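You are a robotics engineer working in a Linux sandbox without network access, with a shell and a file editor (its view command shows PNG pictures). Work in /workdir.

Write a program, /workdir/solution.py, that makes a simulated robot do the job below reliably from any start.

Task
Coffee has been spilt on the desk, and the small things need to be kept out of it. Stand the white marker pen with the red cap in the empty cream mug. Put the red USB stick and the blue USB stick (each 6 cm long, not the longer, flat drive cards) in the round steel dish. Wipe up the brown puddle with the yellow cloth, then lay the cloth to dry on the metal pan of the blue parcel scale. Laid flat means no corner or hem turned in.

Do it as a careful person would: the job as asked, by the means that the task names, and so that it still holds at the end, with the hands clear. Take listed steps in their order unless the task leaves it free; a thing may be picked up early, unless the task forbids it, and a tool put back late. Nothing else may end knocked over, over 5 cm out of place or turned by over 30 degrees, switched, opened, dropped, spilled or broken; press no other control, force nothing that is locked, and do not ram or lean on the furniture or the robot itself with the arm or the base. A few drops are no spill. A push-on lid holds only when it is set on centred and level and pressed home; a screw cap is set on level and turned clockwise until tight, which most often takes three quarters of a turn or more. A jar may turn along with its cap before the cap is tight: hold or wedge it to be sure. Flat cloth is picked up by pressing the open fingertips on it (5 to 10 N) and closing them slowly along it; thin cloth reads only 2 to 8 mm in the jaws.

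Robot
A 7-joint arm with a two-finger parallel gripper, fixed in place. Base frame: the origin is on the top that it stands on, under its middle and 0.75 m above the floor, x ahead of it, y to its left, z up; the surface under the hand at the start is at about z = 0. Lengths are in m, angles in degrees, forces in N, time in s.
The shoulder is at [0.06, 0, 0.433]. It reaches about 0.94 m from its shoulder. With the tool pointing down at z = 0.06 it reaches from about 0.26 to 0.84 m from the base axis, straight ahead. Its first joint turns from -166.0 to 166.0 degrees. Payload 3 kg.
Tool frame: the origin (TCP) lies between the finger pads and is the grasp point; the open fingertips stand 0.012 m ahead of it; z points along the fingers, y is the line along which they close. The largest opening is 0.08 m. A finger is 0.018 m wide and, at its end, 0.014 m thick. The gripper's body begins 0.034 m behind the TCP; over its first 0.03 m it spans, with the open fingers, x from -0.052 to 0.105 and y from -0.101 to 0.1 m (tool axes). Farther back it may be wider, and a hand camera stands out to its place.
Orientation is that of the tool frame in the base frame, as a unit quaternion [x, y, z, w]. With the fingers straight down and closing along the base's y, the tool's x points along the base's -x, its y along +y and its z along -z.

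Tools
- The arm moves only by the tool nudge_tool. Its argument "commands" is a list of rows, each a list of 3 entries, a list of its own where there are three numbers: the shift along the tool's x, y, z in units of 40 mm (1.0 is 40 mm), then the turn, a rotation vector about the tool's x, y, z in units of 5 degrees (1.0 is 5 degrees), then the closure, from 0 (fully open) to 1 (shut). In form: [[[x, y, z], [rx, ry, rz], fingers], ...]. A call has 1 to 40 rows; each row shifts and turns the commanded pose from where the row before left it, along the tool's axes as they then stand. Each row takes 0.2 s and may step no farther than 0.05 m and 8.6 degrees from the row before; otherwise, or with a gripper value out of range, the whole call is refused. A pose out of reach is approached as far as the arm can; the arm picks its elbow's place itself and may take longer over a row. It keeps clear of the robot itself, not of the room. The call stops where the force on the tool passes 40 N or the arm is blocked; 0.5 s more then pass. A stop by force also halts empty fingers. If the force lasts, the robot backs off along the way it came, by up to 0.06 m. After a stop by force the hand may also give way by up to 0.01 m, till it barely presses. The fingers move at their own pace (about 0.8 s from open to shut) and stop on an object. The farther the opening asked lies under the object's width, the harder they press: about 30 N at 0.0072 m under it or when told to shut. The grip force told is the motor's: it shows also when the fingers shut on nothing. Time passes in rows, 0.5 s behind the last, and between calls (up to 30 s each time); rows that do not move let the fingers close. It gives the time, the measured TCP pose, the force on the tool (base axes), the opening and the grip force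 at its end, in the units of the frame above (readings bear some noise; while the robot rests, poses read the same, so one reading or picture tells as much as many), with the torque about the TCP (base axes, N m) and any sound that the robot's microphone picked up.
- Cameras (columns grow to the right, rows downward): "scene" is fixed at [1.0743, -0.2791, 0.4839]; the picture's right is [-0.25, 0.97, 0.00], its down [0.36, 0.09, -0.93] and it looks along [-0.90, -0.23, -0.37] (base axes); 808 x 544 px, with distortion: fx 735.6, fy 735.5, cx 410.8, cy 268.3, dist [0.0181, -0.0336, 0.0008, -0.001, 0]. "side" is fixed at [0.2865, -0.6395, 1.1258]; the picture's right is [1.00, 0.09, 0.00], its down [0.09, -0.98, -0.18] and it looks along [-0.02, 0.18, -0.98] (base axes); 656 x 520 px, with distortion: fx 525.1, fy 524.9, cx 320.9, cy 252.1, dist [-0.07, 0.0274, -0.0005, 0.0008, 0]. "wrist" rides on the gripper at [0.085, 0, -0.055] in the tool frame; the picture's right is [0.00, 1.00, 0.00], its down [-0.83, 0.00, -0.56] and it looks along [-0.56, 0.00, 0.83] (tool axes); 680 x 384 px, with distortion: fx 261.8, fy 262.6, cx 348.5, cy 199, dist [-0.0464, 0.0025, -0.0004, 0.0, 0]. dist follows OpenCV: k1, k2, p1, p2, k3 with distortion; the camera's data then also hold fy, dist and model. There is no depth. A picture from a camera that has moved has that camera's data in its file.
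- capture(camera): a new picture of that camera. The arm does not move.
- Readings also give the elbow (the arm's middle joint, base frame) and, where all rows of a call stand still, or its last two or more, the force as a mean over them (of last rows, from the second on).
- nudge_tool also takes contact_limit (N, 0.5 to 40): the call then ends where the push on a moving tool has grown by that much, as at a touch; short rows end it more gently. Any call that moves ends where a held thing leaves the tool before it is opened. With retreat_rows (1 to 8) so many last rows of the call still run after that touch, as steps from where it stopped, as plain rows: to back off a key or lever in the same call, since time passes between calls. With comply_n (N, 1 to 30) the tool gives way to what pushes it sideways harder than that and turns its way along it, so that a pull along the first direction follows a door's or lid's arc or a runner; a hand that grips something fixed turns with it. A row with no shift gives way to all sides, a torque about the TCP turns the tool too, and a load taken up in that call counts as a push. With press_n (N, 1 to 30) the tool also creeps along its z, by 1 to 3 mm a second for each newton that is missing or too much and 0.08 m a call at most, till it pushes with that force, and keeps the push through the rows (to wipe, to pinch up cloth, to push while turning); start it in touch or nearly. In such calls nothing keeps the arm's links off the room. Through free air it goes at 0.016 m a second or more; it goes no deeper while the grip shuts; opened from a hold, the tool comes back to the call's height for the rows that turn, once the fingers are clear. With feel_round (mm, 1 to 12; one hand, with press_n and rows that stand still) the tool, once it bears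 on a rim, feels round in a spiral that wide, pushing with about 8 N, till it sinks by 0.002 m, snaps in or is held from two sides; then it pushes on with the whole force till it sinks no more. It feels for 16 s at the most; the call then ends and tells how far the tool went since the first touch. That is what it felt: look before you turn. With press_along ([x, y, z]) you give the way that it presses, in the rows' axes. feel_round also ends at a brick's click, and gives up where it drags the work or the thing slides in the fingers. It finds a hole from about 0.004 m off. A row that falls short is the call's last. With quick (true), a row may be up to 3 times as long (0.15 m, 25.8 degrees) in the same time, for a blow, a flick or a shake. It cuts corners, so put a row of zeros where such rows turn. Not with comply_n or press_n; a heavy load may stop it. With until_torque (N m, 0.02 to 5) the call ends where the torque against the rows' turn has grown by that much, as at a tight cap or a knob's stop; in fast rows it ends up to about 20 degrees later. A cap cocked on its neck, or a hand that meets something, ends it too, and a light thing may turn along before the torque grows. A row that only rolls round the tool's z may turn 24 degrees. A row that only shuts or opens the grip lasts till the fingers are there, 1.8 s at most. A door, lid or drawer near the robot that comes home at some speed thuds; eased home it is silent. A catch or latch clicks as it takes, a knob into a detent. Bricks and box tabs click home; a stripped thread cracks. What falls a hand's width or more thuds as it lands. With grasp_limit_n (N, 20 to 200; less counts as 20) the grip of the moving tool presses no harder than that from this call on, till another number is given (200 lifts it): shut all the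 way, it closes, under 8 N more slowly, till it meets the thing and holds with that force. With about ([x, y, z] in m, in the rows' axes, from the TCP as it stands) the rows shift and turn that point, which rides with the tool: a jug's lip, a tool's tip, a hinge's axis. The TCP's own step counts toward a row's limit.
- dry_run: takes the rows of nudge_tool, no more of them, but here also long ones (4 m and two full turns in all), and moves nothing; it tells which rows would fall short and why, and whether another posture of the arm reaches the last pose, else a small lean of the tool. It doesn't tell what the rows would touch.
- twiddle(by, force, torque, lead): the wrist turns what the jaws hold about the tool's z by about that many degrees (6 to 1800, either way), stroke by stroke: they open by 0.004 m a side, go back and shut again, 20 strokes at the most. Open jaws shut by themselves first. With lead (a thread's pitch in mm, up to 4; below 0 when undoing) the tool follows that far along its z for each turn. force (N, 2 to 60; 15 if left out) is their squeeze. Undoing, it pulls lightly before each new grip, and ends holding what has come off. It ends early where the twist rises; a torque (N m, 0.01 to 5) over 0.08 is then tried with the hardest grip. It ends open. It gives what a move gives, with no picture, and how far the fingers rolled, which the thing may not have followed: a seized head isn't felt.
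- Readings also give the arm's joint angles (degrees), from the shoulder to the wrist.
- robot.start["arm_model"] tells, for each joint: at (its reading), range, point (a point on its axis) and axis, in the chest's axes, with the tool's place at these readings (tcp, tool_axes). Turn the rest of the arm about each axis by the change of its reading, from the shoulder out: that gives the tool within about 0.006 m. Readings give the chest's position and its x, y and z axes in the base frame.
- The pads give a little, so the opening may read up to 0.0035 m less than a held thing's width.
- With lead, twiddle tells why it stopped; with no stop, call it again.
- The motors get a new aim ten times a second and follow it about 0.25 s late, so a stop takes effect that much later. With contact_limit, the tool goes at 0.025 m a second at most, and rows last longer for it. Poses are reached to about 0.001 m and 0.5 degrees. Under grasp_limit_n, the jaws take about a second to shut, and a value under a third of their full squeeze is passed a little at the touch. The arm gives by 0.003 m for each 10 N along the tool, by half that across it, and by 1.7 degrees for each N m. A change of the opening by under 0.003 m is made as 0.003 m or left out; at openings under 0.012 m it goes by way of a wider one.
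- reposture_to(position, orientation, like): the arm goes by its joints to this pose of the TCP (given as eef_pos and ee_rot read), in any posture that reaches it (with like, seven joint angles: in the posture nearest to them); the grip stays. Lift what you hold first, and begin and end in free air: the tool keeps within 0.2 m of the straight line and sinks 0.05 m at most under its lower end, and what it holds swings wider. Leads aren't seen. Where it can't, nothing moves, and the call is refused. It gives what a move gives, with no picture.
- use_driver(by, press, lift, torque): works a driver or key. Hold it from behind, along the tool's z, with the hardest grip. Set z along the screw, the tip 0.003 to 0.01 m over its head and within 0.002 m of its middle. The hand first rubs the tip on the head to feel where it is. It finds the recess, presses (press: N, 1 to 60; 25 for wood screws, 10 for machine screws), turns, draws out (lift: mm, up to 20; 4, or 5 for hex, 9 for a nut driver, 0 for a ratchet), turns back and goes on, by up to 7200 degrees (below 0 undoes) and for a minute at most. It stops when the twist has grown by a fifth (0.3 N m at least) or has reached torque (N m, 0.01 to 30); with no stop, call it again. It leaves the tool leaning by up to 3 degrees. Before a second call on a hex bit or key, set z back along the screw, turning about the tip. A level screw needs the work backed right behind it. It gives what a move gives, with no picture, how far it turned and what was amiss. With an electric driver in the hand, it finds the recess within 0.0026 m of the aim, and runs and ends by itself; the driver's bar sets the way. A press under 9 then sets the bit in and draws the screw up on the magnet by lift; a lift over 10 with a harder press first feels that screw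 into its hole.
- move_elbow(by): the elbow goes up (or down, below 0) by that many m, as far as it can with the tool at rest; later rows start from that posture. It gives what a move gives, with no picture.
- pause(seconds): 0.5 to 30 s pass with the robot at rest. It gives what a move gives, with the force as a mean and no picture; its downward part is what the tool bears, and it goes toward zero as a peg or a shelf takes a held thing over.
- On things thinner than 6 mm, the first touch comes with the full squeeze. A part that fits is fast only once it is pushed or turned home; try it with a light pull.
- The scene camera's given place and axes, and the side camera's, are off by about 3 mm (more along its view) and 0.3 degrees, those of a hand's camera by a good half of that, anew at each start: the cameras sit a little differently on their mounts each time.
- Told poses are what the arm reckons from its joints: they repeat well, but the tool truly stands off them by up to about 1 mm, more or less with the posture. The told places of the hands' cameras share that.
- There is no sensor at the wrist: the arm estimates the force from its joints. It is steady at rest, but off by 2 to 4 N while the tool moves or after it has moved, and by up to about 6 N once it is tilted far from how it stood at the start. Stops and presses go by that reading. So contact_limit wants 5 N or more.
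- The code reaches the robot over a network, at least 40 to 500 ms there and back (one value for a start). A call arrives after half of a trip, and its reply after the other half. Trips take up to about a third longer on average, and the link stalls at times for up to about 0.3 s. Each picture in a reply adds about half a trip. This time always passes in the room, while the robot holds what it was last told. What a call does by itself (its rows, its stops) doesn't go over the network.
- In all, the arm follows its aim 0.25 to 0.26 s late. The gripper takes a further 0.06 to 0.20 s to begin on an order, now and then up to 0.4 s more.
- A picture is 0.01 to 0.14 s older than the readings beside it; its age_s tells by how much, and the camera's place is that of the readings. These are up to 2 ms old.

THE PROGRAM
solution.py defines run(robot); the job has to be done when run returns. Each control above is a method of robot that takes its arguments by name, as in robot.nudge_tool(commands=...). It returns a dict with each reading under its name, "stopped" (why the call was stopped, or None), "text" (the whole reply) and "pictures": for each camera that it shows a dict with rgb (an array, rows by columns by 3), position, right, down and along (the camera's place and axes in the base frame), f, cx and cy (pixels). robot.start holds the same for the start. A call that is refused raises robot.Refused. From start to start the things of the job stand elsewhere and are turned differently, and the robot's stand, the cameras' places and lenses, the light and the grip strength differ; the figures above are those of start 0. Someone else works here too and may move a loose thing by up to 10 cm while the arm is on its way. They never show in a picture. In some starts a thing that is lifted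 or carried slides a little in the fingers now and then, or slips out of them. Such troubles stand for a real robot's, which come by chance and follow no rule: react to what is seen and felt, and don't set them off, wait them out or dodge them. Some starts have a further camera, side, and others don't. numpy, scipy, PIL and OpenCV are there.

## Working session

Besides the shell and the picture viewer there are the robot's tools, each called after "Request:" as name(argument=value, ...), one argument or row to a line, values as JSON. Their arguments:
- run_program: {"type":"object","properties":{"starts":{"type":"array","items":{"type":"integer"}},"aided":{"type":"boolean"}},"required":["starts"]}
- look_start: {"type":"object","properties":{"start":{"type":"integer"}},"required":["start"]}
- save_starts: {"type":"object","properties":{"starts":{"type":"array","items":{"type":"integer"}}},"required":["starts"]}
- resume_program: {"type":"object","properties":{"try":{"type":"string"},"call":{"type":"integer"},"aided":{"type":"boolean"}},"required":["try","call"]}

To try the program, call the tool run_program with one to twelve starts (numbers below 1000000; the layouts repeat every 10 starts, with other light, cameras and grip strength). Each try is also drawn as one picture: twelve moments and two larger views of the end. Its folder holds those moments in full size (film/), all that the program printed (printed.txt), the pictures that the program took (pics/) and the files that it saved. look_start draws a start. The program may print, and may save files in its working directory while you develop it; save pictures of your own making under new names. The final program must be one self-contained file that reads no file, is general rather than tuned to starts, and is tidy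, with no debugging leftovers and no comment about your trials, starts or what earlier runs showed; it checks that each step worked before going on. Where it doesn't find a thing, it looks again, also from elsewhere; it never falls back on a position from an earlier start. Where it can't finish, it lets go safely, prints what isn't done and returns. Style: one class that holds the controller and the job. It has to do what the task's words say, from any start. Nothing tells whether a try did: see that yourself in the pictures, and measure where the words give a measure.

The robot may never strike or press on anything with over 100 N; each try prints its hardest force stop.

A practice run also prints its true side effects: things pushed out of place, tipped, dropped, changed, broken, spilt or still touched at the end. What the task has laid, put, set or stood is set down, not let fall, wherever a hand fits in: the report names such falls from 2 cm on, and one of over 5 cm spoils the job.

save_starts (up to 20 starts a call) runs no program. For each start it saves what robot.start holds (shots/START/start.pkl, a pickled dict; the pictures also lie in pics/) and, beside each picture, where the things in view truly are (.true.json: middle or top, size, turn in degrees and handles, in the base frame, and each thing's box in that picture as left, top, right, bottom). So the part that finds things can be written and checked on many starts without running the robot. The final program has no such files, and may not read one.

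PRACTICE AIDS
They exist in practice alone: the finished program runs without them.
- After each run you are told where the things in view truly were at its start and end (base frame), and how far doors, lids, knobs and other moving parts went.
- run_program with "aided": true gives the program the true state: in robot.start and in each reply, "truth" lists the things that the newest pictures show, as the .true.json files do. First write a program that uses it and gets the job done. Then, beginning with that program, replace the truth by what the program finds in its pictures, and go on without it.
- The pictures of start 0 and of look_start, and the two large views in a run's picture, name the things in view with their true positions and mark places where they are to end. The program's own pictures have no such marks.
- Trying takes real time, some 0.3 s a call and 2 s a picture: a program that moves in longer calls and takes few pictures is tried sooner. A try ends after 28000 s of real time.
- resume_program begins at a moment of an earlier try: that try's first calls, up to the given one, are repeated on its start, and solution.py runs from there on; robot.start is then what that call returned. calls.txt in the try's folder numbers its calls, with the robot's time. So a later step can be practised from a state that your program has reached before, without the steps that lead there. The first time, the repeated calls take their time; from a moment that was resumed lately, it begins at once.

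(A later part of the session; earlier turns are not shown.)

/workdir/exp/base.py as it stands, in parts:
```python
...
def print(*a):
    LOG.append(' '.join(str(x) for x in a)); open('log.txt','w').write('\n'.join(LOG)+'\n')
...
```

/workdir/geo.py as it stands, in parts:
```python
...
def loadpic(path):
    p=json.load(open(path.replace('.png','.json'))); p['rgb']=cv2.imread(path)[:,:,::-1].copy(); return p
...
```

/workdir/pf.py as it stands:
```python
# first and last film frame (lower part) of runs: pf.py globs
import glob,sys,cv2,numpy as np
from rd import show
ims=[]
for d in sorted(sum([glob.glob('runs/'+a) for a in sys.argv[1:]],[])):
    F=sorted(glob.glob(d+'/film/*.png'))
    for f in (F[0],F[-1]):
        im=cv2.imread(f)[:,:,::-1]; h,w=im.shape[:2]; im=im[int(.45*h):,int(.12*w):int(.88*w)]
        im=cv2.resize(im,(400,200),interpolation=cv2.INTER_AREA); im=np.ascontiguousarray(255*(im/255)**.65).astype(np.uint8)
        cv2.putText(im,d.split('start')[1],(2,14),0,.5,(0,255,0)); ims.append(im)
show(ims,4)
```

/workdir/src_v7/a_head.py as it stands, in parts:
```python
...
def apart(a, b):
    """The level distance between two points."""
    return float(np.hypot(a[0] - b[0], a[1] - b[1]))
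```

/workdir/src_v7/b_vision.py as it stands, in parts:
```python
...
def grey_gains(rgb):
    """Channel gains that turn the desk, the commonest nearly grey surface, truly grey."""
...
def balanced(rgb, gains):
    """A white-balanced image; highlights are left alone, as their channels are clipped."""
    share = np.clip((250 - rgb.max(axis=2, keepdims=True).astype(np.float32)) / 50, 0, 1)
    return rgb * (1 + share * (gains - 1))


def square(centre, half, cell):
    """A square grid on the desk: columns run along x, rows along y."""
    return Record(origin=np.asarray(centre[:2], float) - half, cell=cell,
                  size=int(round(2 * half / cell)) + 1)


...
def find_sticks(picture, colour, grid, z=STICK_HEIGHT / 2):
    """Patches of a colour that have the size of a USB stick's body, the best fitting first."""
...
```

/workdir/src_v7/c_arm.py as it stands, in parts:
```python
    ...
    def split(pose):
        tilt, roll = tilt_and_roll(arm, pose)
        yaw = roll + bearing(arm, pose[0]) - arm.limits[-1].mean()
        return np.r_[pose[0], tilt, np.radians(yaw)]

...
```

View /workdir/v/a.png

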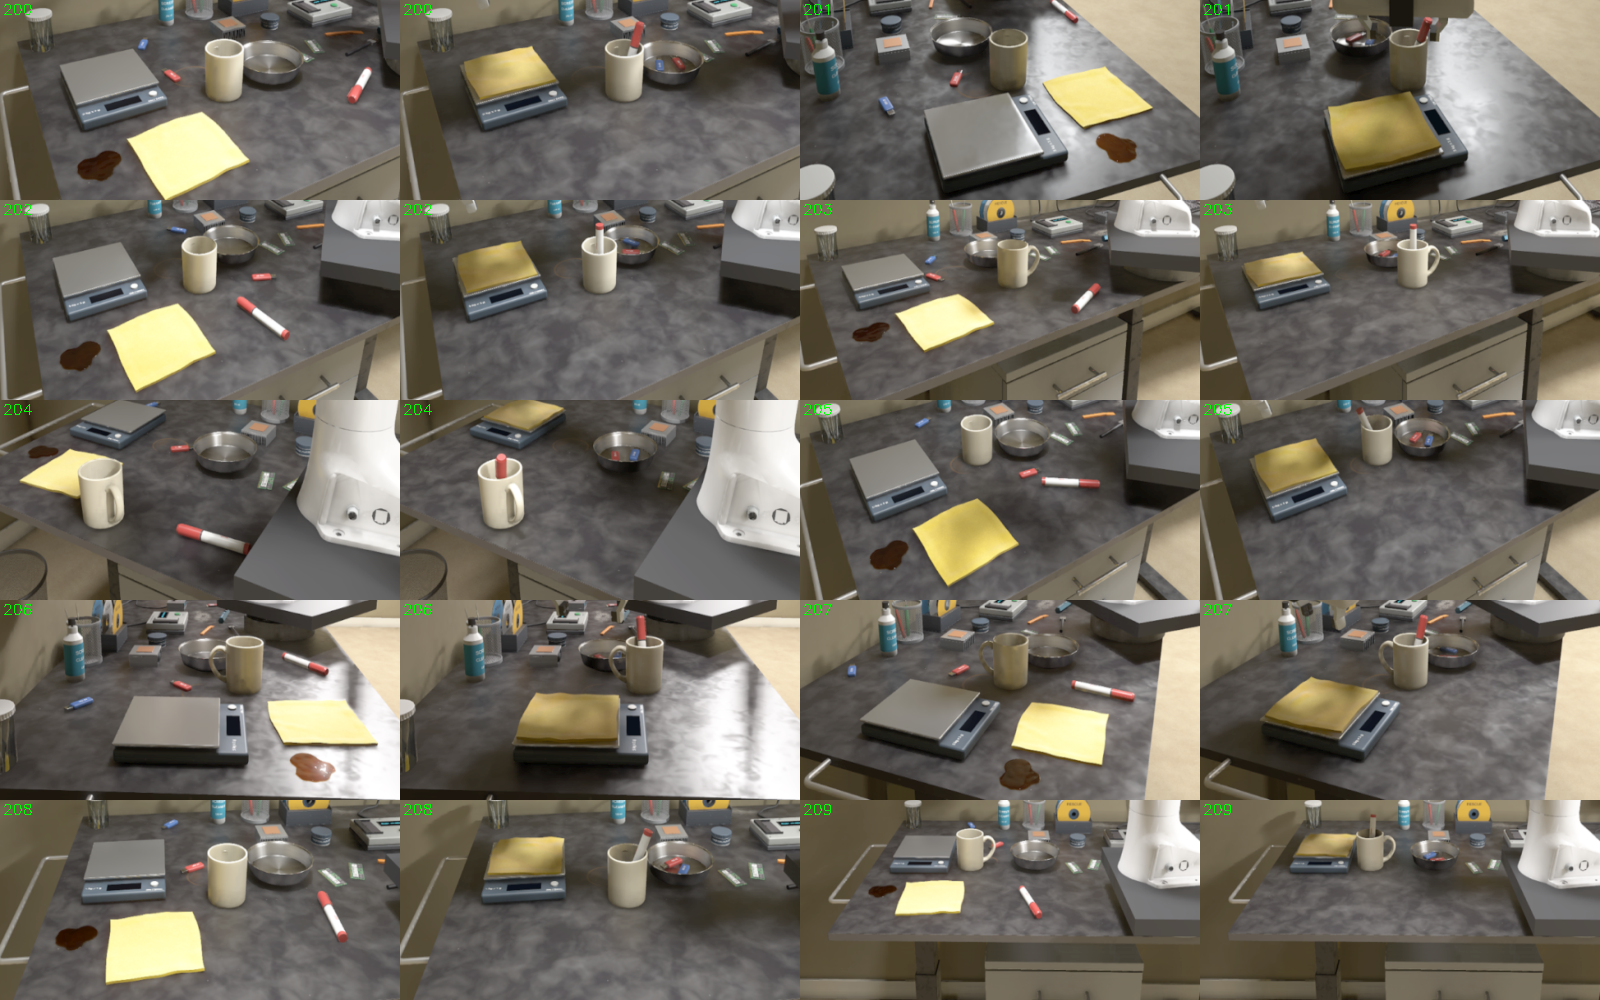

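Request:
run_program(
  starts=[4310,5721,6832,7943,8154,9265,10376,11487,12598,13609],
)

```text
start 4310: the program ran to its end; ended at 405 s after 277 calls; force stops 0; side effects: none; picture: runs/025_start4310/film.png
truly, at the start (base frame, m): marker pen middle [0.156, -0.171, 0.009], turned -15.0 degrees; mug top [0.262, -0.445, 0.007], turned -135.0 degrees; usb stick middle [0.235, -0.576, 0.005], turned -125.0 degrees; dish top [0.156, -0.367, 0.014], turned -138.0 degrees; usb stick middle [0.115, -0.699, 0.005], turned -168.0 degrees; yellow microfibre cloth middle [0.456, -0.46, 0.003], its own corners [[0.57, -0.452, 0.003], [0.451, -0.35, 0.006], [0.346, -0.467, 0.003], [0.465, -0.569, 0.005]], 100% lying open; parcel scale pan top [0.317, -0.687, 0.032], turned 135.0 degrees; steel parts dish middle [0.156, -0.367, 0.021], turned -138.0 degrees; mug middle [0.249, -0.458, 0.048], turned -135.0 degrees; returned memory module middle [0.049, -0.311, 0.002], turned 149.0 degrees; spare heat sink middle [-0.014, -0.509, 0.016], turned 135.0 degrees; spare memory module middle [-0.011, -0.279, 0.002], turned 116.0 degrees; paste pot lid middle [-0.099, -0.41, 0.023], turned 135.0 degrees; thermal paste pot middle [-0.099, -0.41, 0.012], turned 135.0 degrees; spray head middle [-0.028, -0.693, 0.124], slid to 0.0 (shut 0.0, open 0.005); rescue disc middle [-0.177, -0.488, 0.063], turned 135.0 degrees
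truly, at the end (base frame, m): marker pen middle [0.248, -0.435, 0.073], turned 148.0 degrees; mug top [0.262, -0.445, 0.007], turned -135.0 degrees; usb stick middle [0.141, -0.385, 0.019], turned -60.0 degrees; dish top [0.156, -0.367, 0.014], turned -138.0 degrees; usb stick middle [0.174, -0.374, 0.019], turned -90.0 degrees; yellow microfibre cloth middle [0.314, -0.69, 0.035], its own corners [[0.318, -0.577, 0.035], [0.204, -0.683, 0.037], [0.31, -0.798, 0.035], [0.424, -0.689, 0.036]], 100% lying open; parcel scale pan top [0.317, -0.687, 0.032], turned 135.0 degrees; scale pan middle [0.316, -0.688, 0.03], slid to -0.0 (shut 0.0, open 0.004); parcel scale middle [0.332, -0.672, 0.011], turned 135.0 degrees; scale tare key middle [0.346, -0.57, 0.024], slid to -0.0 (shut 0.0, open 0.002); mug middle [0.249, -0.458, 0.048], turned -135.0 degrees; bud pot lid middle [0.202, -0.937, 0.081], turned 135.0 degrees; cotton bud middle [0.212, -0.923, 0.04], turned -38.0 degrees; cotton bud middle [0.199, -0.92, 0.04], turned 7.0 degrees; cotton bud middle [0.219, -0.935, 0.04], turned -83.0 degrees; cotton bud middle [0.188, -0.926, 0.04], turned 52.0 degrees
truly, parts that move: spray head slides from 0 (shut) to 5 (open) mm: 0 at the start, 0 to 0 on the way, 0 at the end; scale tare key slides from 0 (shut) to 2 (open) mm: -0 at the start, -0 to -0 on the way, -0 at the end; scale pan slides from 0 (shut) to 4 (open) mm: -0 at the start, -0 to 0.5 on the way, -0 at the end; top pedestal drawer slides from 0 (shut) to 455 (open) mm: 0 at the start, 0 to 0 on the way, 0 at the end
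The job is done.

start 5721: the program ran to its end; ended at 489 s after 327 calls; force stops 0; side effects: none; picture: runs/025_start5721/film.png
truly, at the start (base frame, m): marker pen middle [0.274, 0.112, 0.009], turned 3.0 degrees; mug top [0.542, -0.151, 0.007], turned 165.0 degrees; usb stick middle [0.499, -0.253, 0.005], turned 152.0 degrees; dish top [0.37, -0.21, 0.014], turned 180.0 degrees; usb stick middle [0.552, -0.404, 0.005], turned 13.0 degrees; yellow microfibre cloth middle [0.648, -0.003, 0.003], its own corners [[0.723, 0.083, 0.003], [0.566, 0.071, 0.006], [0.575, -0.085, 0.003], [0.732, -0.074, 0.005]], 100% lying open; parcel scale pan top [0.71, -0.262, 0.032], turned 180.0 degrees; mug middle [0.525, -0.146, 0.048], turned 165.0 degrees; steel parts dish middle [0.37, -0.21, 0.021], turned 180.0 degrees; scale tare key middle [0.648, -0.158, 0.024], slid to -0.0 (shut 0.0, open 0.002); spare heat sink middle [0.35, -0.37, 0.016], turned -180.0 degrees; returned memory module middle [0.255, -0.185, 0.002], turned -166.0 degrees; spray head middle [0.47, -0.51, 0.124], slid to 0.0 (shut 0.0, open 0.005); scale pan middle [0.71, -0.262, 0.03], slid to -0.0 (shut 0.0, open 0.004); parcel scale middle [0.71, -0.24, 0.011], turned 180.0 degrees; spare memory module middle [0.19, -0.205, 0.002], turned 161.0 degrees
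truly, at the end (base frame, m): marker pen middle [0.531, -0.154, 0.069], turned 2.0 degrees; mug top [0.542, -0.151, 0.007], turned 165.0 degrees; usb stick middle [0.357, -0.231, 0.019], turned 152.0 degrees; usb stick middle [0.384, -0.19, 0.019], turned 0.0 degrees; yellow microfibre cloth middle [0.706, -0.261, 0.035], its own corners [[0.628, -0.179, 0.035], [0.625, -0.336, 0.036], [0.781, -0.34, 0.035], [0.782, -0.183, 0.036]], 100% lying open; parcel scale pan top [0.71, -0.262, 0.032], turned 180.0 degrees; scale pan middle [0.71, -0.262, 0.03], slid to -0.0 (shut 0.0, open 0.004); parcel scale middle [0.71, -0.24, 0.011], turned 180.0 degrees; scale tare key middle [0.648, -0.158, 0.024], slid to -0.0 (shut 0.0, open 0.002); mug middle [0.525, -0.146, 0.048], turned 165.0 degrees; bud pot lid middle [0.805, -0.52, 0.081], turned -180.0 degrees; cotton bud middle [0.803, -0.503, 0.04], turned 7.0 degrees; cotton bud middle [0.791, -0.509, 0.04], turned 52.0 degrees; cotton bud middle [0.816, -0.506, 0.04], turned -38.0 degrees; cotton bud middle [0.788, -0.522, 0.04], turned 97.0 degrees; cotton bud middle [0.822, -0.518, 0.04], turned -83.0 degrees
truly, parts that move: scale tare key slides from 0 (shut) to 2 (open) mm: -0 at the start, -0 to -0 on the way, -0 at the end; spray head slides from 0 (shut) to 5 (open) mm: 0 at the start, 0 to 0 on the way, 0 at the end; scale pan slides from 0 (shut) to 4 (open) mm: -0 at the start, -0 to 0.4 on the way, -0 at the end
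The job is done.

start 6832: the program ran to its end; ended at 382 s after 277 calls; force stops 0; side effects: none; picture: runs/025_start6832/film.png
truly, at the start (base frame, m): marker pen middle [0.25, 0.299, 0.009], turned -33.0 degrees; mug top [0.41, 0.226, 0.007], turned -45.0 degrees; usb stick middle [0.27, 0.157, 0.005], turned -156.0 degrees; dish top [0.375, 0.078, 0.014], turned -135.0 degrees; usb stick middle [0.556, 0.009, 0.005], turned -2.0 degrees; yellow microfibre cloth middle [0.425, 0.42, 0.003], its own corners [[0.417, 0.535, 0.003], [0.314, 0.415, 0.006], [0.431, 0.311, 0.003], [0.534, 0.43, 0.005]], 100% lying open; parcel scale pan top [0.652, 0.282, 0.032], turned -135.0 degrees; mug middle [0.423, 0.214, 0.048], turned -45.0 degrees; scale tare key middle [0.535, 0.311, 0.024], slid to -0.0 (shut 0.0, open 0.002); scale pan middle [0.652, 0.281, 0.03], slid to -0.0 (shut 0.0, open 0.004); parcel scale middle [0.636, 0.297, 0.011], turned -135.0 degrees
truly, at the end (base frame, m): marker pen middle [0.409, 0.209, 0.072], turned 81.0 degrees; mug top [0.41, 0.226, 0.007], turned -45.0 degrees; usb stick middle [0.356, 0.093, 0.019], turned -150.0 degrees; dish top [0.375, 0.078, 0.014], turned -135.0 degrees; usb stick middle [0.399, 0.065, 0.019], turned 44.0 degrees; yellow microfibre cloth middle [0.652, 0.281, 0.035], its own corners [[0.539, 0.282, 0.035], [0.65, 0.171, 0.038], [0.76, 0.281, 0.035], [0.648, 0.39, 0.037]], 100% lying open; parcel scale pan top [0.652, 0.282, 0.032], turned -135.0 degrees; scale pan middle [0.652, 0.281, 0.03], slid to -0.0 (shut 0.0, open 0.004); parcel scale middle [0.636, 0.297, 0.011], turned -135.0 degrees; scale tare key middle [0.535, 0.311, 0.024], slid to -0.0 (shut 0.0, open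 0.002); mug middle [0.423, 0.214, 0.048], turned -45.0 degrees; bud pot lid middle [0.902, 0.166, 0.081], turned -135.0 degrees; cotton bud middle [0.888, 0.177, 0.04], turned 52.0 degrees; cotton bud middle [0.884, 0.164, 0.04], turned 97.0 degrees; cotton bud middle [0.9, 0.184, 0.04], turned 7.0 degrees; cotton bud middle [0.891, 0.153, 0.04], turned 142.0 degrees
truly, parts that move: scale tare key slides from 0 (shut) to 2 (open) mm: -0 at the start, -0 to -0 on the way, -0 at the end; scale pan slides from 0 (shut) to 4 (open) mm: -0 at the start, -0 to 0.5 on the way, -0 at the end; spray head slides from 0 (shut) to 5 (open) mm: 0 at the start, 0 to 0 on the way, 0 at the end; top pedestal drawer slides from 0 (shut) to 455 (open) mm: 0 at the start, 0 to 0 on the way, 0 at the end
The job is done.

start 7943: the program ran to its end; ended at 325 s after 286 calls; force stops 0; side effects: none; picture: runs/025_start7943/film.png
truly, at the start (base frame, m): marker pen middle [0.198, 0.267, 0.009], turned -111.0 degrees; mug top [0.389, 0.211, 0.007], turned -146.0 degrees; usb stick middle [0.595, 0.236, 0.005], turned 157.0 degrees; dish top [0.484, 0.091, 0.014], turned 45.0 degrees; usb stick middle [0.657, 0.12, 0.005], turned -89.0 degrees; yellow microfibre cloth middle [0.496, 0.42, 0.003], its own corners [[0.488, 0.535, 0.003], [0.385, 0.415, 0.006], [0.502, 0.311, 0.003], [0.605, 0.43, 0.005]], 100% lying open; parcel scale pan top [0.723, 0.282, 0.032], turned -135.0 degrees; steel parts dish middle [0.484, 0.091, 0.021], turned 45.0 degrees; mug middle [0.374, 0.201, 0.048], turned -146.0 degrees; spare heat sink middle [0.544, -0.049, 0.016], turned -135.0 degrees; returned memory module middle [0.346, 0.014, 0.002], turned -121.0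 degrees; spray head middle [0.728, -0.063, 0.124], slid to 0.0 (shut 0.0, open 0.005); scale tare key middle [0.605, 0.311, 0.024], slid to -0.0 (shut 0.0, open 0.002); paste pot lid middle [0.446, -0.134, 0.023], turned -135.0 degrees; spare memory module middle [0.315, -0.046, 0.002], turned -154.0 degrees; thermal paste pot middle [0.446, -0.134, 0.012], turned -135.0 degrees
truly, at the end (base frame, m): marker pen middle [0.376, 0.201, 0.072], turned 38.0 degrees; mug top [0.389, 0.211, 0.007], turned -146.0 degrees; usb stick middle [0.509, 0.091, 0.019], turned 75.0 degrees; dish top [0.484, 0.091, 0.014], turned 45.0 degrees; usb stick middle [0.462, 0.092, 0.019], turned -75.0 degrees; yellow microfibre cloth middle [0.724, 0.282, 0.035], its own corners [[0.611, 0.282, 0.035], [0.723, 0.172, 0.037], [0.832, 0.283, 0.035], [0.72, 0.392, 0.036]], 100% lying open; parcel scale pan top [0.723, 0.282, 0.032], turned -135.0 degrees; scale pan middle [0.723, 0.281, 0.03], slid to -0.0 (shut 0.0, open 0.004); parcel scale middle [0.707, 0.297, 0.011], turned -135.0 degrees; scale tare key middle [0.605, 0.311, 0.024], slid to -0.0 (shut 0.0, open 0.002); bud pot lid middle [0.972, 0.166, 0.081], turned -135.0 degrees; cotton bud middle [0.959, 0.177, 0.04], turned 52.0 degrees; cotton bud middle [0.955, 0.164, 0.04], turned 97.0 degrees; cotton bud middle [0.97, 0.184, 0.04], turned 7.0 degrees; cotton bud middle [0.962, 0.153, 0.04], turned 142.0 degrees; cotton bud middle [0.983, 0.18, 0.04], turned -38.0 degrees
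truly, parts that move: spray head slides from 0 (shut) to 5 (open) mm: 0 at the start, 0 to 0 on the way, 0 at the end; scale tare key slides from 0 (shut) to 2 (open) mm: -0 at the start, -0 to -0 on the way, -0 at the end; scale pan slides from 0 (shut) to 4 (open) mm: -0 at the start, -0 to 0.5 on the way, -0 at the end; top pedestal drawer slides from 0 (shut) to 455 (open) mm: 0 at the start, 0 to 0 on the way, 0 at the end
Trouble: the red stick is not where it was.
The job is done.

start 8154: the program ran to its end; ended at 340 s after 277 calls; force stops 0; side effects: none; picture: runs/025_start8154/film.png
truly, at the start (base frame, m): marker pen middle [0.264, 0.051, 0.009], turned 5.0 degrees; mug top [0.48, 0.089, 0.007], turned 157.0 degrees; usb stick middle [0.492, -0.216, 0.005], turned -140.0 degrees; dish top [0.37, -0.21, 0.014], turned 180.0 degrees; usb stick middle [0.725, -0.416, 0.005], turned -104.0 degrees; yellow microfibre cloth middle [0.648, -0.004, 0.003], its own corners [[0.723, 0.083, 0.003], [0.566, 0.071, 0.006], [0.575, -0.086, 0.003], [0.732, -0.074, 0.005]], 100% lying open; parcel scale pan top [0.71, -0.262, 0.032], turned 180.0 degrees; mug middle [0.464, 0.096, 0.048], turned 157.0 degrees; scale tare key middle [0.648, -0.158, 0.024], slid to -0.0 (shut 0.0, open 0.002); steel parts dish middle [0.37, -0.21, 0.021], turned 180.0 degrees; returned memory module middle [0.255, -0.185, 0.002], turned -166.0 degrees; parcel scale middle [0.71, -0.24, 0.011], turned 180.0 degrees; scale pan middle [0.71, -0.263, 0.03], slid to -0.0 (shut 0.0, open 0.004)
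truly, at the end (base frame, m): marker pen middle [0.471, 0.101, 0.072], turned 120.0 degrees; mug top [0.48, 0.089, 0.007], turned 157.0 degrees; usb stick middle [0.359, -0.235, 0.019], turned -167.0 degrees; dish top [0.37, -0.21, 0.014], turned 180.0 degrees; usb stick middle [0.355, -0.201, 0.019], turned -135.0 degrees; yellow microfibre cloth middle [0.71, -0.267, 0.035], its own corners [[0.634, -0.183, 0.035], [0.628, -0.34, 0.037], [0.784, -0.346, 0.035], [0.788, -0.189, 0.037]], 100% lying open; parcel scale pan top [0.71, -0.262, 0.032], turned 180.0 degrees; scale pan middle [0.71, -0.263, 0.03], slid to -0.0 (shut 0.0, open 0.004); parcel scale middle [0.71, -0.24, 0.011], turned 180.0 degrees; scale tare key middle [0.648, -0.158, 0.024], slid to -0.0 (shut 0.0, open 0.002); bud pot lid middle [0.805, -0.52, 0.081], turned 180.0 degrees; cotton bud middle [0.803, -0.503, 0.04], turned 7.0 degrees; cotton bud middle [0.791, -0.51, 0.04], turned 52.0 degrees; cotton bud middle [0.816, -0.507, 0.04], turned -38.0 degrees; cotton bud middle [0.788, -0.522, 0.04], turned 97.0 degrees; cotton bud middle [0.822, -0.518, 0.04], turned -83.0 degrees
truly, parts that move: scale tare key slides from 0 (shut) to 2 (open) mm: -0 at the start, -0 to -0 on the way, -0 at the end; scale pan slides from 0 (shut) to 4 (open) mm: -0 at the start, -0 to 0.5 on the way, -0 at the end; spray head slides from 0 (shut) to 5 (open) mm: 0 at the start, 0 to 0 on the way, 0 at the end; top pedestal drawer slides from 0 (shut) to 455 (open) mm: 0 at the start, 0 to 0 on the way, 0 at the end
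The job is done.

start 9265: the program ran to its end; ended at 584 s after 453 calls; force stops 0; side effects: none; picture: runs/025_start9265/film.png
truly, at the start (base frame, m): marker pen middle [0.266, 0.177, 0.009], turned -171.0 degrees; mug top [0.514, 0.121, 0.007], turned -45.0 degrees; usb stick middle [0.366, 0.156, 0.005], turned -141.0 degrees; dish top [0.41, 0.043, 0.014], turned -135.0 degrees; usb stick middle [0.724, -0.006, 0.005], turned -111.0 degrees; yellow microfibre cloth middle [0.46, 0.385, 0.003], its own corners [[0.452, 0.499, 0.003], [0.35, 0.38, 0.006], [0.467, 0.276, 0.003], [0.569, 0.395, 0.005]], 100% lying open; parcel scale pan top [0.687, 0.246, 0.032], turned -135.0 degrees; mug middle [0.527, 0.108, 0.048], turned -45.0 degrees; spray head middle [0.693, -0.099, 0.124], slid to 0.0 (shut 0.0, open 0.005); steel parts dish middle [0.41, 0.043, 0.021], turned -135.0 degrees; spare heat sink middle [0.509, -0.085, 0.016], turned -135.0 degrees; screen cleaner middle [0.693, -0.099, 0.056], turned -135.0 degrees; scale tare key middle [0.57, 0.276, 0.024], slid to -0.0 (shut 0.0, open 0.002); scale pan middle [0.688, 0.246, 0.03], slid to -0.0 (shut 0.0, open 0.004); parcel scale middle [0.672, 0.262, 0.011], turned -135.0 degrees; pen pot middle [0.622, -0.184, 0.049], turned -135.0 degrees
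truly, at the end (base frame, m): marker pen middle [0.525, 0.111, 0.071], turned 137.0 degrees; mug top [0.514, 0.121, 0.007], turned -45.0 degrees; usb stick middle [0.389, 0.058, 0.019], turned -148.0 degrees; dish top [0.41, 0.042, 0.014], turned -135.0 degrees; usb stick middle [0.421, 0.021, 0.019], turned 15.0 degrees; yellow microfibre cloth middle [0.685, 0.246, 0.035], its own corners [[0.572, 0.251, 0.034], [0.679, 0.137, 0.039], [0.794, 0.243, 0.035], [0.684, 0.354, 0.038]], 100% lying open; parcel scale pan top [0.687, 0.246, 0.032], turned -135.0 degrees; scale pan middle [0.688, 0.246, 0.03], slid to -0.0 (shut 0.0, open 0.004); parcel scale middle [0.672, 0.262, 0.011], turned -135.0 degrees; scale tare key middle [0.57, 0.276, 0.024], slid to -0.0 (shut 0.0, open 0.002); mug middle [0.527, 0.108, 0.048], turned -45.0 degrees; bud pot lid middle [0.937, 0.131, 0.081], turned -135.0 degrees; cotton bud middle [0.923, 0.142, 0.04], turned 52.0 degrees; cotton bud middle [0.92, 0.129, 0.04], turned 97.0 degrees; cotton bud middle [0.935, 0.148, 0.04], turned 7.0 degrees; cotton bud middle [0.926, 0.117, 0.04], turned 142.0 degrees
truly, parts that move: spray head slides from 0 (shut) to 5 (open) mm: 0 at the start, 0 to 0 on the way, 0 at the end; scale tare key slides from 0 (shut) to 2 (open) mm: -0 at the start, -0 to -0 on the way, -0 at the end; scale pan slides from 0 (shut) to 4 (open) mm: -0 at the start, -0 to 0.7 on the way, -0 at the end; top pedestal drawer slides from 0 (shut) to 455 (open) mm: 0 at the start, 0 to 0 on the way, 0 at the end
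Trouble: the cloth does not lie flat on the pan.
The job is done.

start 10376: the program ran to its end; ended at 374 s after 265 calls; force stops 0; side effects: none; picture: runs/025_start10376/film.png
truly, at the start (base frame, m): marker pen middle [0.209, 0.242, 0.009], turned 84.0 degrees; mug top [0.41, 0.226, 0.007], turned -45.0 degrees; usb stick middle [0.51, 0.131, 0.005], turned -87.0 degrees; dish top [0.375, 0.078, 0.014], turned -135.0 degrees; usb stick middle [0.716, 0.067, 0.005], turned 4.0 degrees; yellow microfibre cloth middle [0.425, 0.42, 0.003], its own corners [[0.417, 0.535, 0.003], [0.315, 0.415, 0.006], [0.432, 0.311, 0.003], [0.534, 0.43, 0.005]], 100% lying open; parcel scale pan top [0.652, 0.281, 0.032], turned -135.0 degrees; spray head middle [0.658, -0.064, 0.124], slid to 0.0 (shut 0.0, open 0.005); rescue disc middle [0.452, -0.212, 0.063], turned -135.0 degrees; backup disc middle [0.472, -0.232, 0.063], turned -135.0 degrees; spare heat sink middle [0.474, -0.049, 0.016], turned -135.0 degrees; pen pot middle [0.587, -0.148, 0.049], turned -135.0 degrees; green precision screwdriver middle [0.585, -0.176, 0.068], turned 175.0 degrees; drivers disc middle [0.492, -0.251, 0.063], turned -135.0 degrees; red precision screwdriver middle [0.614, -0.153, 0.068], turned -100.0 degrees; paste pot lid middle [0.375, -0.134, 0.023], turned -135.0 degrees
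truly, at the end (base frame, m): marker pen middle [0.4, 0.212, 0.073], turned -122.0 degrees; mug top [0.41, 0.226, 0.007], turned -45.0 degrees; usb stick middle [0.398, 0.064, 0.019], turned -105.0 degrees; dish top [0.375, 0.078, 0.014], turned -135.0 degrees; usb stick middle [0.365, 0.098, 0.019], turned 45.0 degrees; yellow microfibre cloth middle [0.653, 0.28, 0.035], its own corners [[0.54, 0.28, 0.035], [0.652, 0.17, 0.037], [0.761, 0.281, 0.035], [0.649, 0.39, 0.036]], 100% lying open; parcel scale pan top [0.652, 0.281, 0.032], turned -135.0 degrees; scale pan middle [0.652, 0.281, 0.03], slid to -0.0 (shut 0.0, open 0.004); parcel scale middle [0.636, 0.297, 0.011], turned -135.0 degrees; scale tare key middle [0.535, 0.311, 0.024], slid to -0.0 (shut 0.0, open 0.002); mug middle [0.423, 0.214, 0.048], turned -45.0 degrees; bud pot lid middle [0.902, 0.166, 0.081], turned -135.0 degrees; cotton bud middle [0.888, 0.177, 0.04], turned 52.0 degrees; cotton bud middle [0.884, 0.164, 0.04], turned 97.0 degrees; cotton bud middle [0.9, 0.183, 0.04], turned 7.0 degrees; cotton bud middle [0.891, 0.153, 0.04], turned 142.0 degrees
truly, parts that move: spray head slides from 0 (shut) to 5 (open) mm: 0 at the start, 0 to 0 on the way, 0 at the end; scale tare key slides from 0 (shut) to 2 (open) mm: -0 at the start, -0 to -0 on the way, -0 at the end; scale pan slides from 0 (shut) to 4 (open) mm: -0 at the start, -0 to 0.4 on the way, -0 at the end; top pedestal drawer slides from 0 (shut) to 455 (open) mm: 0 at the start, 0 to 0 on the way, 0 at the end
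The job is done.

start 11487: the program ran to its end; ended at 378 s after 290 calls; force stops 0; side effects: none; picture: runs/025_start11487/film.png
truly, at the start (base frame, m): marker pen middle [0.309, 0.302, 0.009], turned 129.0 degrees; mug top [0.467, 0.171, 0.007], turned -40.0 degrees; usb stick middle [0.56, 0.075, 0.005], turned 28.0 degrees; dish top [0.332, 0.106, 0.014], turned 134.0 degrees; usb stick middle [0.792, -0.032, 0.005], turned -98.0 degrees; yellow microfibre cloth middle [0.46, 0.385, 0.003], its own corners [[0.452, 0.499, 0.003], [0.35, 0.38, 0.006], [0.467, 0.276, 0.003], [0.569, 0.395, 0.005]], 100% lying open; parcel scale pan top [0.687, 0.246, 0.032], turned -135.0 degrees; mug middle [0.481, 0.159, 0.048], turned -40.0 degrees; steel parts dish middle [0.332, 0.106, 0.021], turned 134.0 degrees; scale tare key middle [0.57, 0.276, 0.024], slid to -0.0 (shut 0.0, open 0.002)
truly, at the end (base frame, m): marker pen middle [0.453, 0.161, 0.073], turned -137.0 degrees; mug top [0.467, 0.17, 0.007], turned -40.0 degrees; usb stick middle [0.342, 0.13, 0.019], turned -15.0 degrees; dish top [0.332, 0.106, 0.014], turned 134.0 degrees; usb stick middle [0.329, 0.081, 0.019], turned -180.0 degrees; yellow microfibre cloth middle [0.687, 0.244, 0.035], its own corners [[0.574, 0.246, 0.035], [0.683, 0.134, 0.037], [0.795, 0.243, 0.035], [0.682, 0.352, 0.036]], 100% lying open; parcel scale pan top [0.687, 0.246, 0.032], turned -135.0 degrees; scale pan middle [0.688, 0.246, 0.03], slid to -0.0 (shut 0.0, open 0.004); parcel scale middle [0.672, 0.262, 0.011], turned -135.0 degrees; scale tare key middle [0.57, 0.276, 0.024], slid to -0.0 (shut 0.0, open 0.002); mug middle [0.481, 0.159, 0.048], turned -40.0 degrees; bud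 pot lid middle [0.937, 0.131, 0.081], turned -135.0 degrees; cotton bud middle [0.923, 0.142, 0.04], turned 52.0 degrees; cotton bud middle [0.92, 0.129, 0.04], turned 97.0 degrees; cotton bud middle [0.935, 0.148, 0.04], turned 7.0 degrees; cotton bud middle [0.926, 0.117, 0.04], turned 142.0 degrees
truly, parts that move: scale tare key slides from 0 (shut) to 2 (open) mm: -0 at the start, -0 to -0 on the way, -0 at the end; scale pan slides from 0 (shut) to 4 (open) mm: -0 at the start, -0 to 0.7 on the way, -0 at the end; spray head slides from 0 (shut) to 5 (open) mm: 0 at the start, 0 to 0 on the way, 0 at the end; top pedestal drawer slides from 0 (shut) to 455 (open) mm: 0 at the start, 0 to 0 on the way, 0 at the end
The job is done.

start 12598: the program ran to its end; ended at 372 s after 269 calls; force stops 0; side effects: none; picture: runs/025_start12598/film.png
truly, at the start (base frame, m): marker pen middle [0.259, -0.093, 0.009], turned -93.0 degrees; mug top [0.45, -0.18, 0.007], turned -90.0 degrees; usb stick middle [0.513, -0.3, 0.005], turned 27.0 degrees; dish top [0.32, -0.26, 0.014], turned 180.0 degrees; usb stick middle [0.559, -0.541, 0.005], turned 47.0 degrees; yellow microfibre cloth middle [0.598, -0.054, 0.003], its own corners [[0.673, 0.033, 0.003], [0.516, 0.021, 0.006], [0.525, -0.136, 0.003], [0.682, -0.124, 0.005]], 100% lying open; parcel scale pan top [0.66, -0.312, 0.032], turned 180.0 degrees; mug middle [0.45, -0.198, 0.048], turned -90.0 degrees; scale tare key middle [0.598, -0.208, 0.024], slid to -0.0 (shut 0.0, open 0.002); scale pan middle [0.66, -0.313, 0.03], slid to -0.0 (shut 0.0, open 0.004); parcel scale middle [0.66, -0.29, 0.011], turned 180.0 degrees; steel parts dish middle [0.32, -0.26, 0.021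], turned 180.0 degrees; spray head middle [0.42, -0.56, 0.124], slid to 0.0 (shut 0.0, open 0.005); spare heat sink middle [0.3, -0.42, 0.016], turned 180.0 degrees; returned memory module middle [0.205, -0.235, 0.002], turned -166.0 degrees; screen cleaner middle [0.42, -0.56, 0.056], turned 180.0 degrees
truly, at the end (base frame, m): marker pen middle [0.432, -0.18, 0.073], turned 0.0 degrees; mug top [0.45, -0.18, 0.007], turned -90.0 degrees; usb stick middle [0.308, -0.282, 0.019], turned -33.0 degrees; dish top [0.32, -0.26, 0.014], turned 180.0 degrees; usb stick middle [0.314, -0.235, 0.019], turned 165.0 degrees; yellow microfibre cloth middle [0.659, -0.314, 0.035], its own corners [[0.58, -0.232, 0.035], [0.578, -0.388, 0.037], [0.734, -0.392, 0.035], [0.735, -0.236, 0.036]], 100% lying open; parcel scale pan top [0.66, -0.312, 0.032], turned 180.0 degrees; scale pan middle [0.66, -0.313, 0.03], slid to -0.0 (shut 0.0, open 0.004); parcel scale middle [0.66, -0.29, 0.011], turned 180.0 degrees; scale tare key middle [0.598, -0.208, 0.024], slid to -0.0 (shut 0.0, open 0.002); mug middle [0.45, -0.198, 0.048], turned -90.0 degrees; bud pot lid middle [0.755, -0.57, 0.081], turned 180.0 degrees; cotton bud middle [0.753, -0.553, 0.04], turned 7.0 degrees; cotton bud middle [0.741, -0.56, 0.04], turned 52.0 degrees; cotton bud middle [0.766, -0.557, 0.04], turned -38.0 degrees; cotton bud middle [0.738, -0.572, 0.04], turned 97.0 degrees
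truly, parts that move: scale tare key slides from 0 (shut) to 2 (open) mm: -0 at the start, -0 to -0 on the way, -0 at the end; scale pan slides from 0 (shut) to 4 (open) mm: -0 at the start, -0 to 0.4 on the way, -0 at the end; spray head slides from 0 (shut) to 5 (open) mm: 0 at the start, 0 to 0 on the way, 0 at the end
The job is done.

start 13609: the program ran to its end; ended at 362 s after 274 calls; force stops 0; side effects: none; picture: runs/025_start13609/film.png
truly, at the start (base frame, m): marker pen middle [0.344, -0.023, 0.009], turned 107.0 degrees; mug top [0.514, -0.239, 0.007], turned -171.0 degrees; usb stick middle [0.443, -0.386, 0.005], turned 46.0 degrees; dish top [0.32, -0.26, 0.014], turned 180.0 degrees; usb stick middle [0.545, -0.577, 0.005], turned -69.0 degrees; yellow microfibre cloth middle [0.598, -0.053, 0.003], its own corners [[0.673, 0.033, 0.003], [0.516, 0.021, 0.006], [0.525, -0.135, 0.003], [0.682, -0.124, 0.005]], 100% lying open; parcel scale pan top [0.66, -0.312, 0.032], turned 180.0 degrees; mug middle [0.496, -0.242, 0.048], turned -171.0 degrees; scale tare key middle [0.598, -0.208, 0.024], slid to -0.0 (shut 0.0, open 0.002); scale pan middle [0.66, -0.312, 0.03], slid to -0.0 (shut 0.0, open 0.004); parcel scale middle [0.66, -0.29, 0.011], turned 180.0 degrees; steel parts dish middle [0.32, -0.26, 0.021], turned 180.0 degrees; spray head middle [0.42, -0.56, 0.124], slid to 0.0 (shut 0.0, open 0.005); spare heat sink middle [0.3, -0.42, 0.016], turned -180.0 degrees; returned memory module middle [0.205, -0.235, 0.002], turned -166.0 degrees; screen cleaner middle [0.42, -0.56, 0.056], turned -180.0 degrees
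truly, at the end (base frame, m): marker pen middle [0.496, -0.241, 0.073], turned -176.0 degrees; mug top [0.514, -0.239, 0.007], turned -171.0 degrees; usb stick middle [0.345, -0.26, 0.019], turned 75.0 degrees; dish top [0.32, -0.26, 0.014], turned -180.0 degrees; usb stick middle [0.294, -0.257, 0.019], turned -94.0 degrees; yellow microfibre cloth middle [0.659, -0.313, 0.035], its own corners [[0.582, -0.23, 0.035], [0.578, -0.387, 0.037], [0.734, -0.391, 0.035], [0.736, -0.234, 0.036]], 100% lying open; parcel scale pan top [0.66, -0.312, 0.032], turned 180.0 degrees; scale pan middle [0.66, -0.312, 0.03], slid to -0.0 (shut 0.0, open 0.004); parcel scale middle [0.66, -0.29, 0.011], turned 180.0 degrees; scale tare key middle [0.598, -0.208, 0.024], slid to -0.0 (shut 0.0, open 0.002); mug middle [0.496, -0.242, 0.048], turned -171.0 degrees; bud pot lid middle [0.755, -0.57, 0.081], turned -180.0 degrees; cotton bud middle [0.753, -0.553, 0.04], turned 7.0 degrees; cotton bud middle [0.741, -0.559, 0.04], turned 52.0 degrees; cotton bud middle [0.766, -0.556, 0.04], turned -38.0 degrees; cotton bud middle [0.738, -0.572, 0.04], turned 97.0 degrees
truly, parts that move: scale tare key slides from 0 (shut) to 2 (open) mm: -0 at the start, -0 to -0 on the way, -0 at the end; scale pan slides from 0 (shut) to 4 (open) mm: -0 at the start, -0 to 0.4 on the way, -0 at the end; spray head slides from 0 (shut) to 5 (open) mm: 0 at the start, 0 to 0 on the way, 0 at the end
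Trouble: the blue stick slipped out of the fingers.
The job is done.
```

```bash
cd /workdir; python3 pf.py '025_*'
```

```text
(no output)
```

View /workdir/v/a.png

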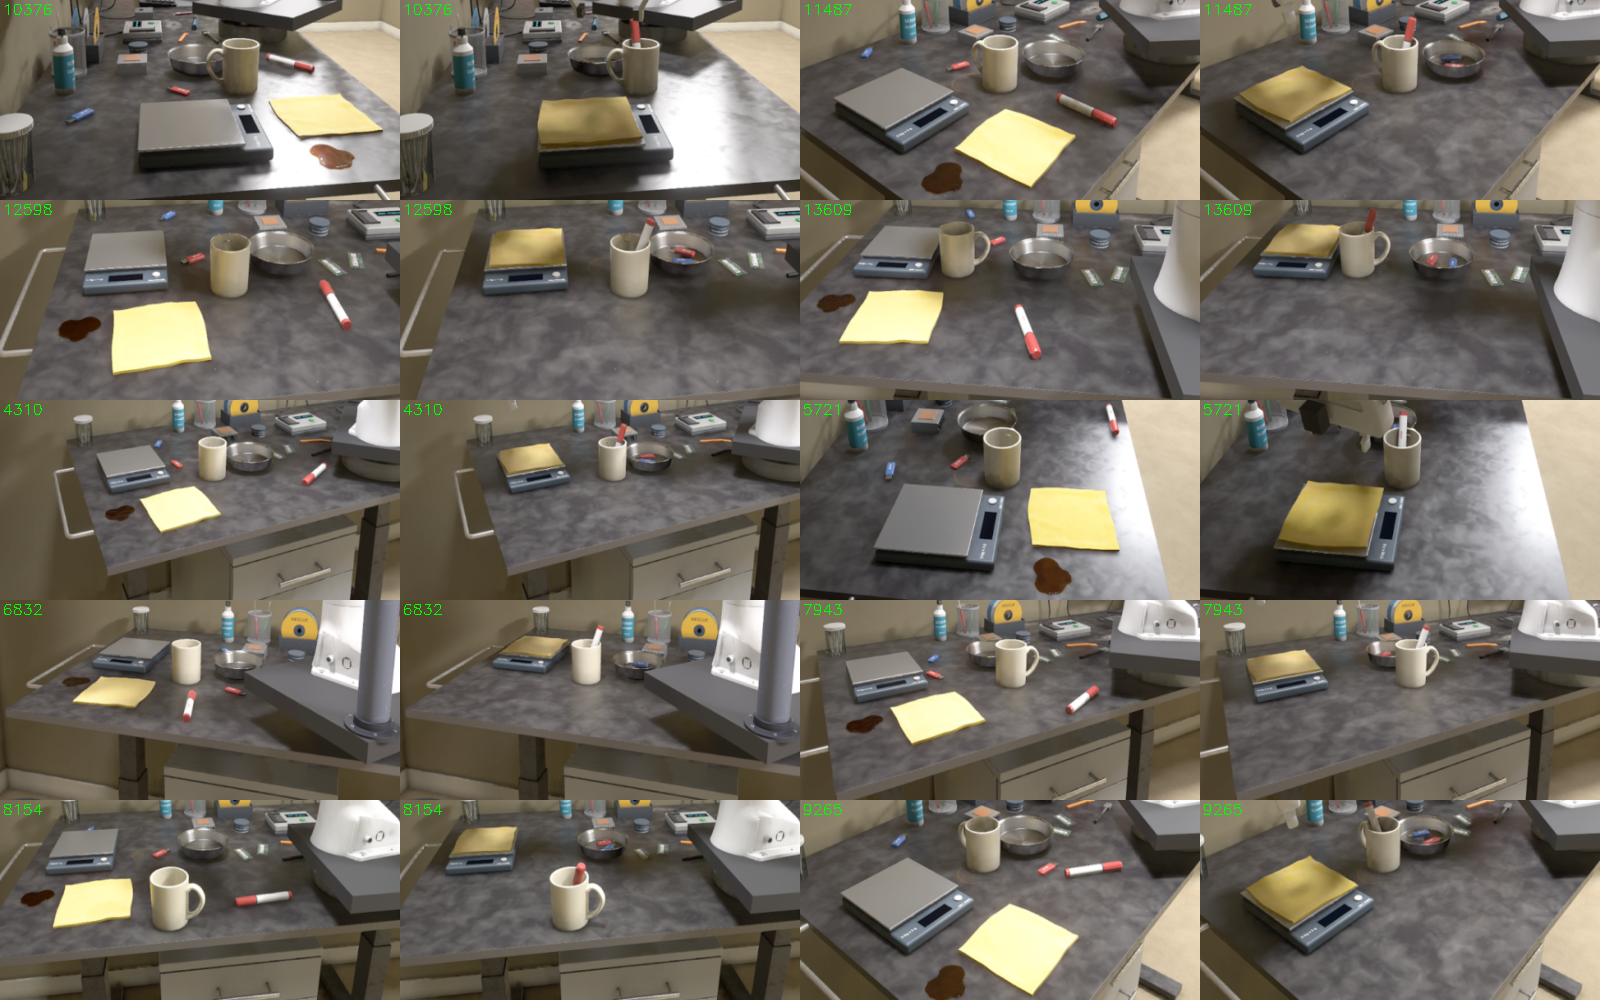

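```bash
cd /workdir && cat > t13.py <<'E'
# where the red stick is seen over a clean run: t13.py run x y
import glob,sys,numpy as np,solution as S
from geo import loadpic
d=sys.argv[1]; c=np.array([float(sys.argv[2]),float(sys.argv[3]),0]); last=None; g=None
for f in sorted(glob.glob(f'runs/{d}/pics/*_wrist.png')):
    p=loadpic(f)
    for x in ('position','right','down','along'): p[x]=np.array(p[x])
    g=S.grey_gains(p['rgb']) if g is None else g
    p['image']=S.balanced(p['rgb'],g); p['clear']=np.ones(p['rgb'].shape[:2],bool)
    if S.apart(p['position'],c)>.25: continue
    s=[b for b in S.find_sticks(p,S.is_red,S.square(c,.13,.0012)) if b.misfit<.009]
    if s: print(f.split('/')[-1][:3],[(((b.centre-c)[:2]*1000).round().astype(int).tolist(),round(b.yaw%180)) for b in s[:2]],end='; ')
print('\n')
E
python3 t13.py 024_start204 .492 -.216; python3 t13.py 024_start207 .56 .075; python3 t13.py 025_start7943 .595 .236
```

```text
009 [([6, 1], 40)]; 011 [([6, 2], 41)]; 015 [([4, 2], 41)]; 017 [([4, 2], 41)]; 023 [([5, 3], 41)]; 025 [([5, 4], 40)]; 027 [([5, 3], 38)]; 031 [([5, 5], 40)]; 036 [([5, 5], 41)]; 039 [([7, 3], 39)]; 042 [([7, 3], 40)]; 044 [([5, 4], 40)]; 095 [([6, 4], 40)]; 097 [([6, 5], 40)]; 100 [([5, 5], 41)]; 105 [([12, -62], 39)]; 109 [([10, -63], 42)]; 112 [([10, -62], 42)]; 114 [([10, -63], 42)]; 117 [([10, -62], 41)]; 119 [([10, -61], 41)]; 122 [([10, -62], 41)]; 127 [([12, -61], 39)]; 143 [([-100, 21], 121)]; 146 [([-102, 21], 122)]; 148 [([-103, 19], 119)]; 167 [([-64, 82], 145), ([-102, 37], 117)]; 176 [([-101, 21], 120)]; 179 [([-101, 20], 120)]; 181 [([-103, 19], 119)]; 

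000 [([-5, -1], 26)]; 002 [([-5, -1], 27)]; 023 [([-5, -1], 27)]; 025 [([-4, 0], 28)]; 027 [([-4, 1], 29)]; 031 [([-3, -3], 28)]; 033 [([-3, -2], 28)]; 036 [([-3, -2], 29)]; 039 [([-10, -3], 26)]; 042 [([-8, -3], 27)]; 044 [([-9, -2], 27)]; 048 [([-7, 0], 27)]; 050 [([-7, 1], 27)]; 053 [([-7, 1], 26)]; 087 [([-8, 0], 27)]; 089 [([-7, 1], 27)]; 091 [([-7, 1], 27)]; 095 [([-6, -2], 27)]; 097 [([-5, -2], 28)]; 099 [([-5, -1], 27)]; 104 [([-7, -2], 28)]; 113 [([-39, -63], 21)]; 115 [([-39, -63], 21)]; 117 [([-39, -62], 20)]; 121 [([-40, -64], 21)]; 123 [([-39, -64], 21)]; 125 [([-40, -63], 21)]; 130 [([-42, -64], 21)]; 

000 [([7, -5], 160)]; 002 [([7, -5], 159)]; 014 [([4, -2], 158)]; 016 [([5, -2], 157)]; 018 [([4, -1], 157)]; 022 [([6, -5], 156)]; 024 [([6, -4], 156)]; 026 [([6, -5], 156)]; 030 [([7, -6], 158)]; 032 [([8, -5], 158)]; 034 [([8, -5], 158)]; 048 [([4, -4], 161)]; 095 [([6, -4], 157)]; 097 [([6, -4], 157)]; 099 [([5, -3], 157)]; 109 [([-59, -44], 158)]; 111 [([-60, -44], 158)]; 113 [([-61, -43], 158)]; 116 [([-61, -45], 159)]; 119 [([-61, -45], 158)]; 121 [([-61, -44], 158)]; 126 [([-60, -44], 157)]; 
```

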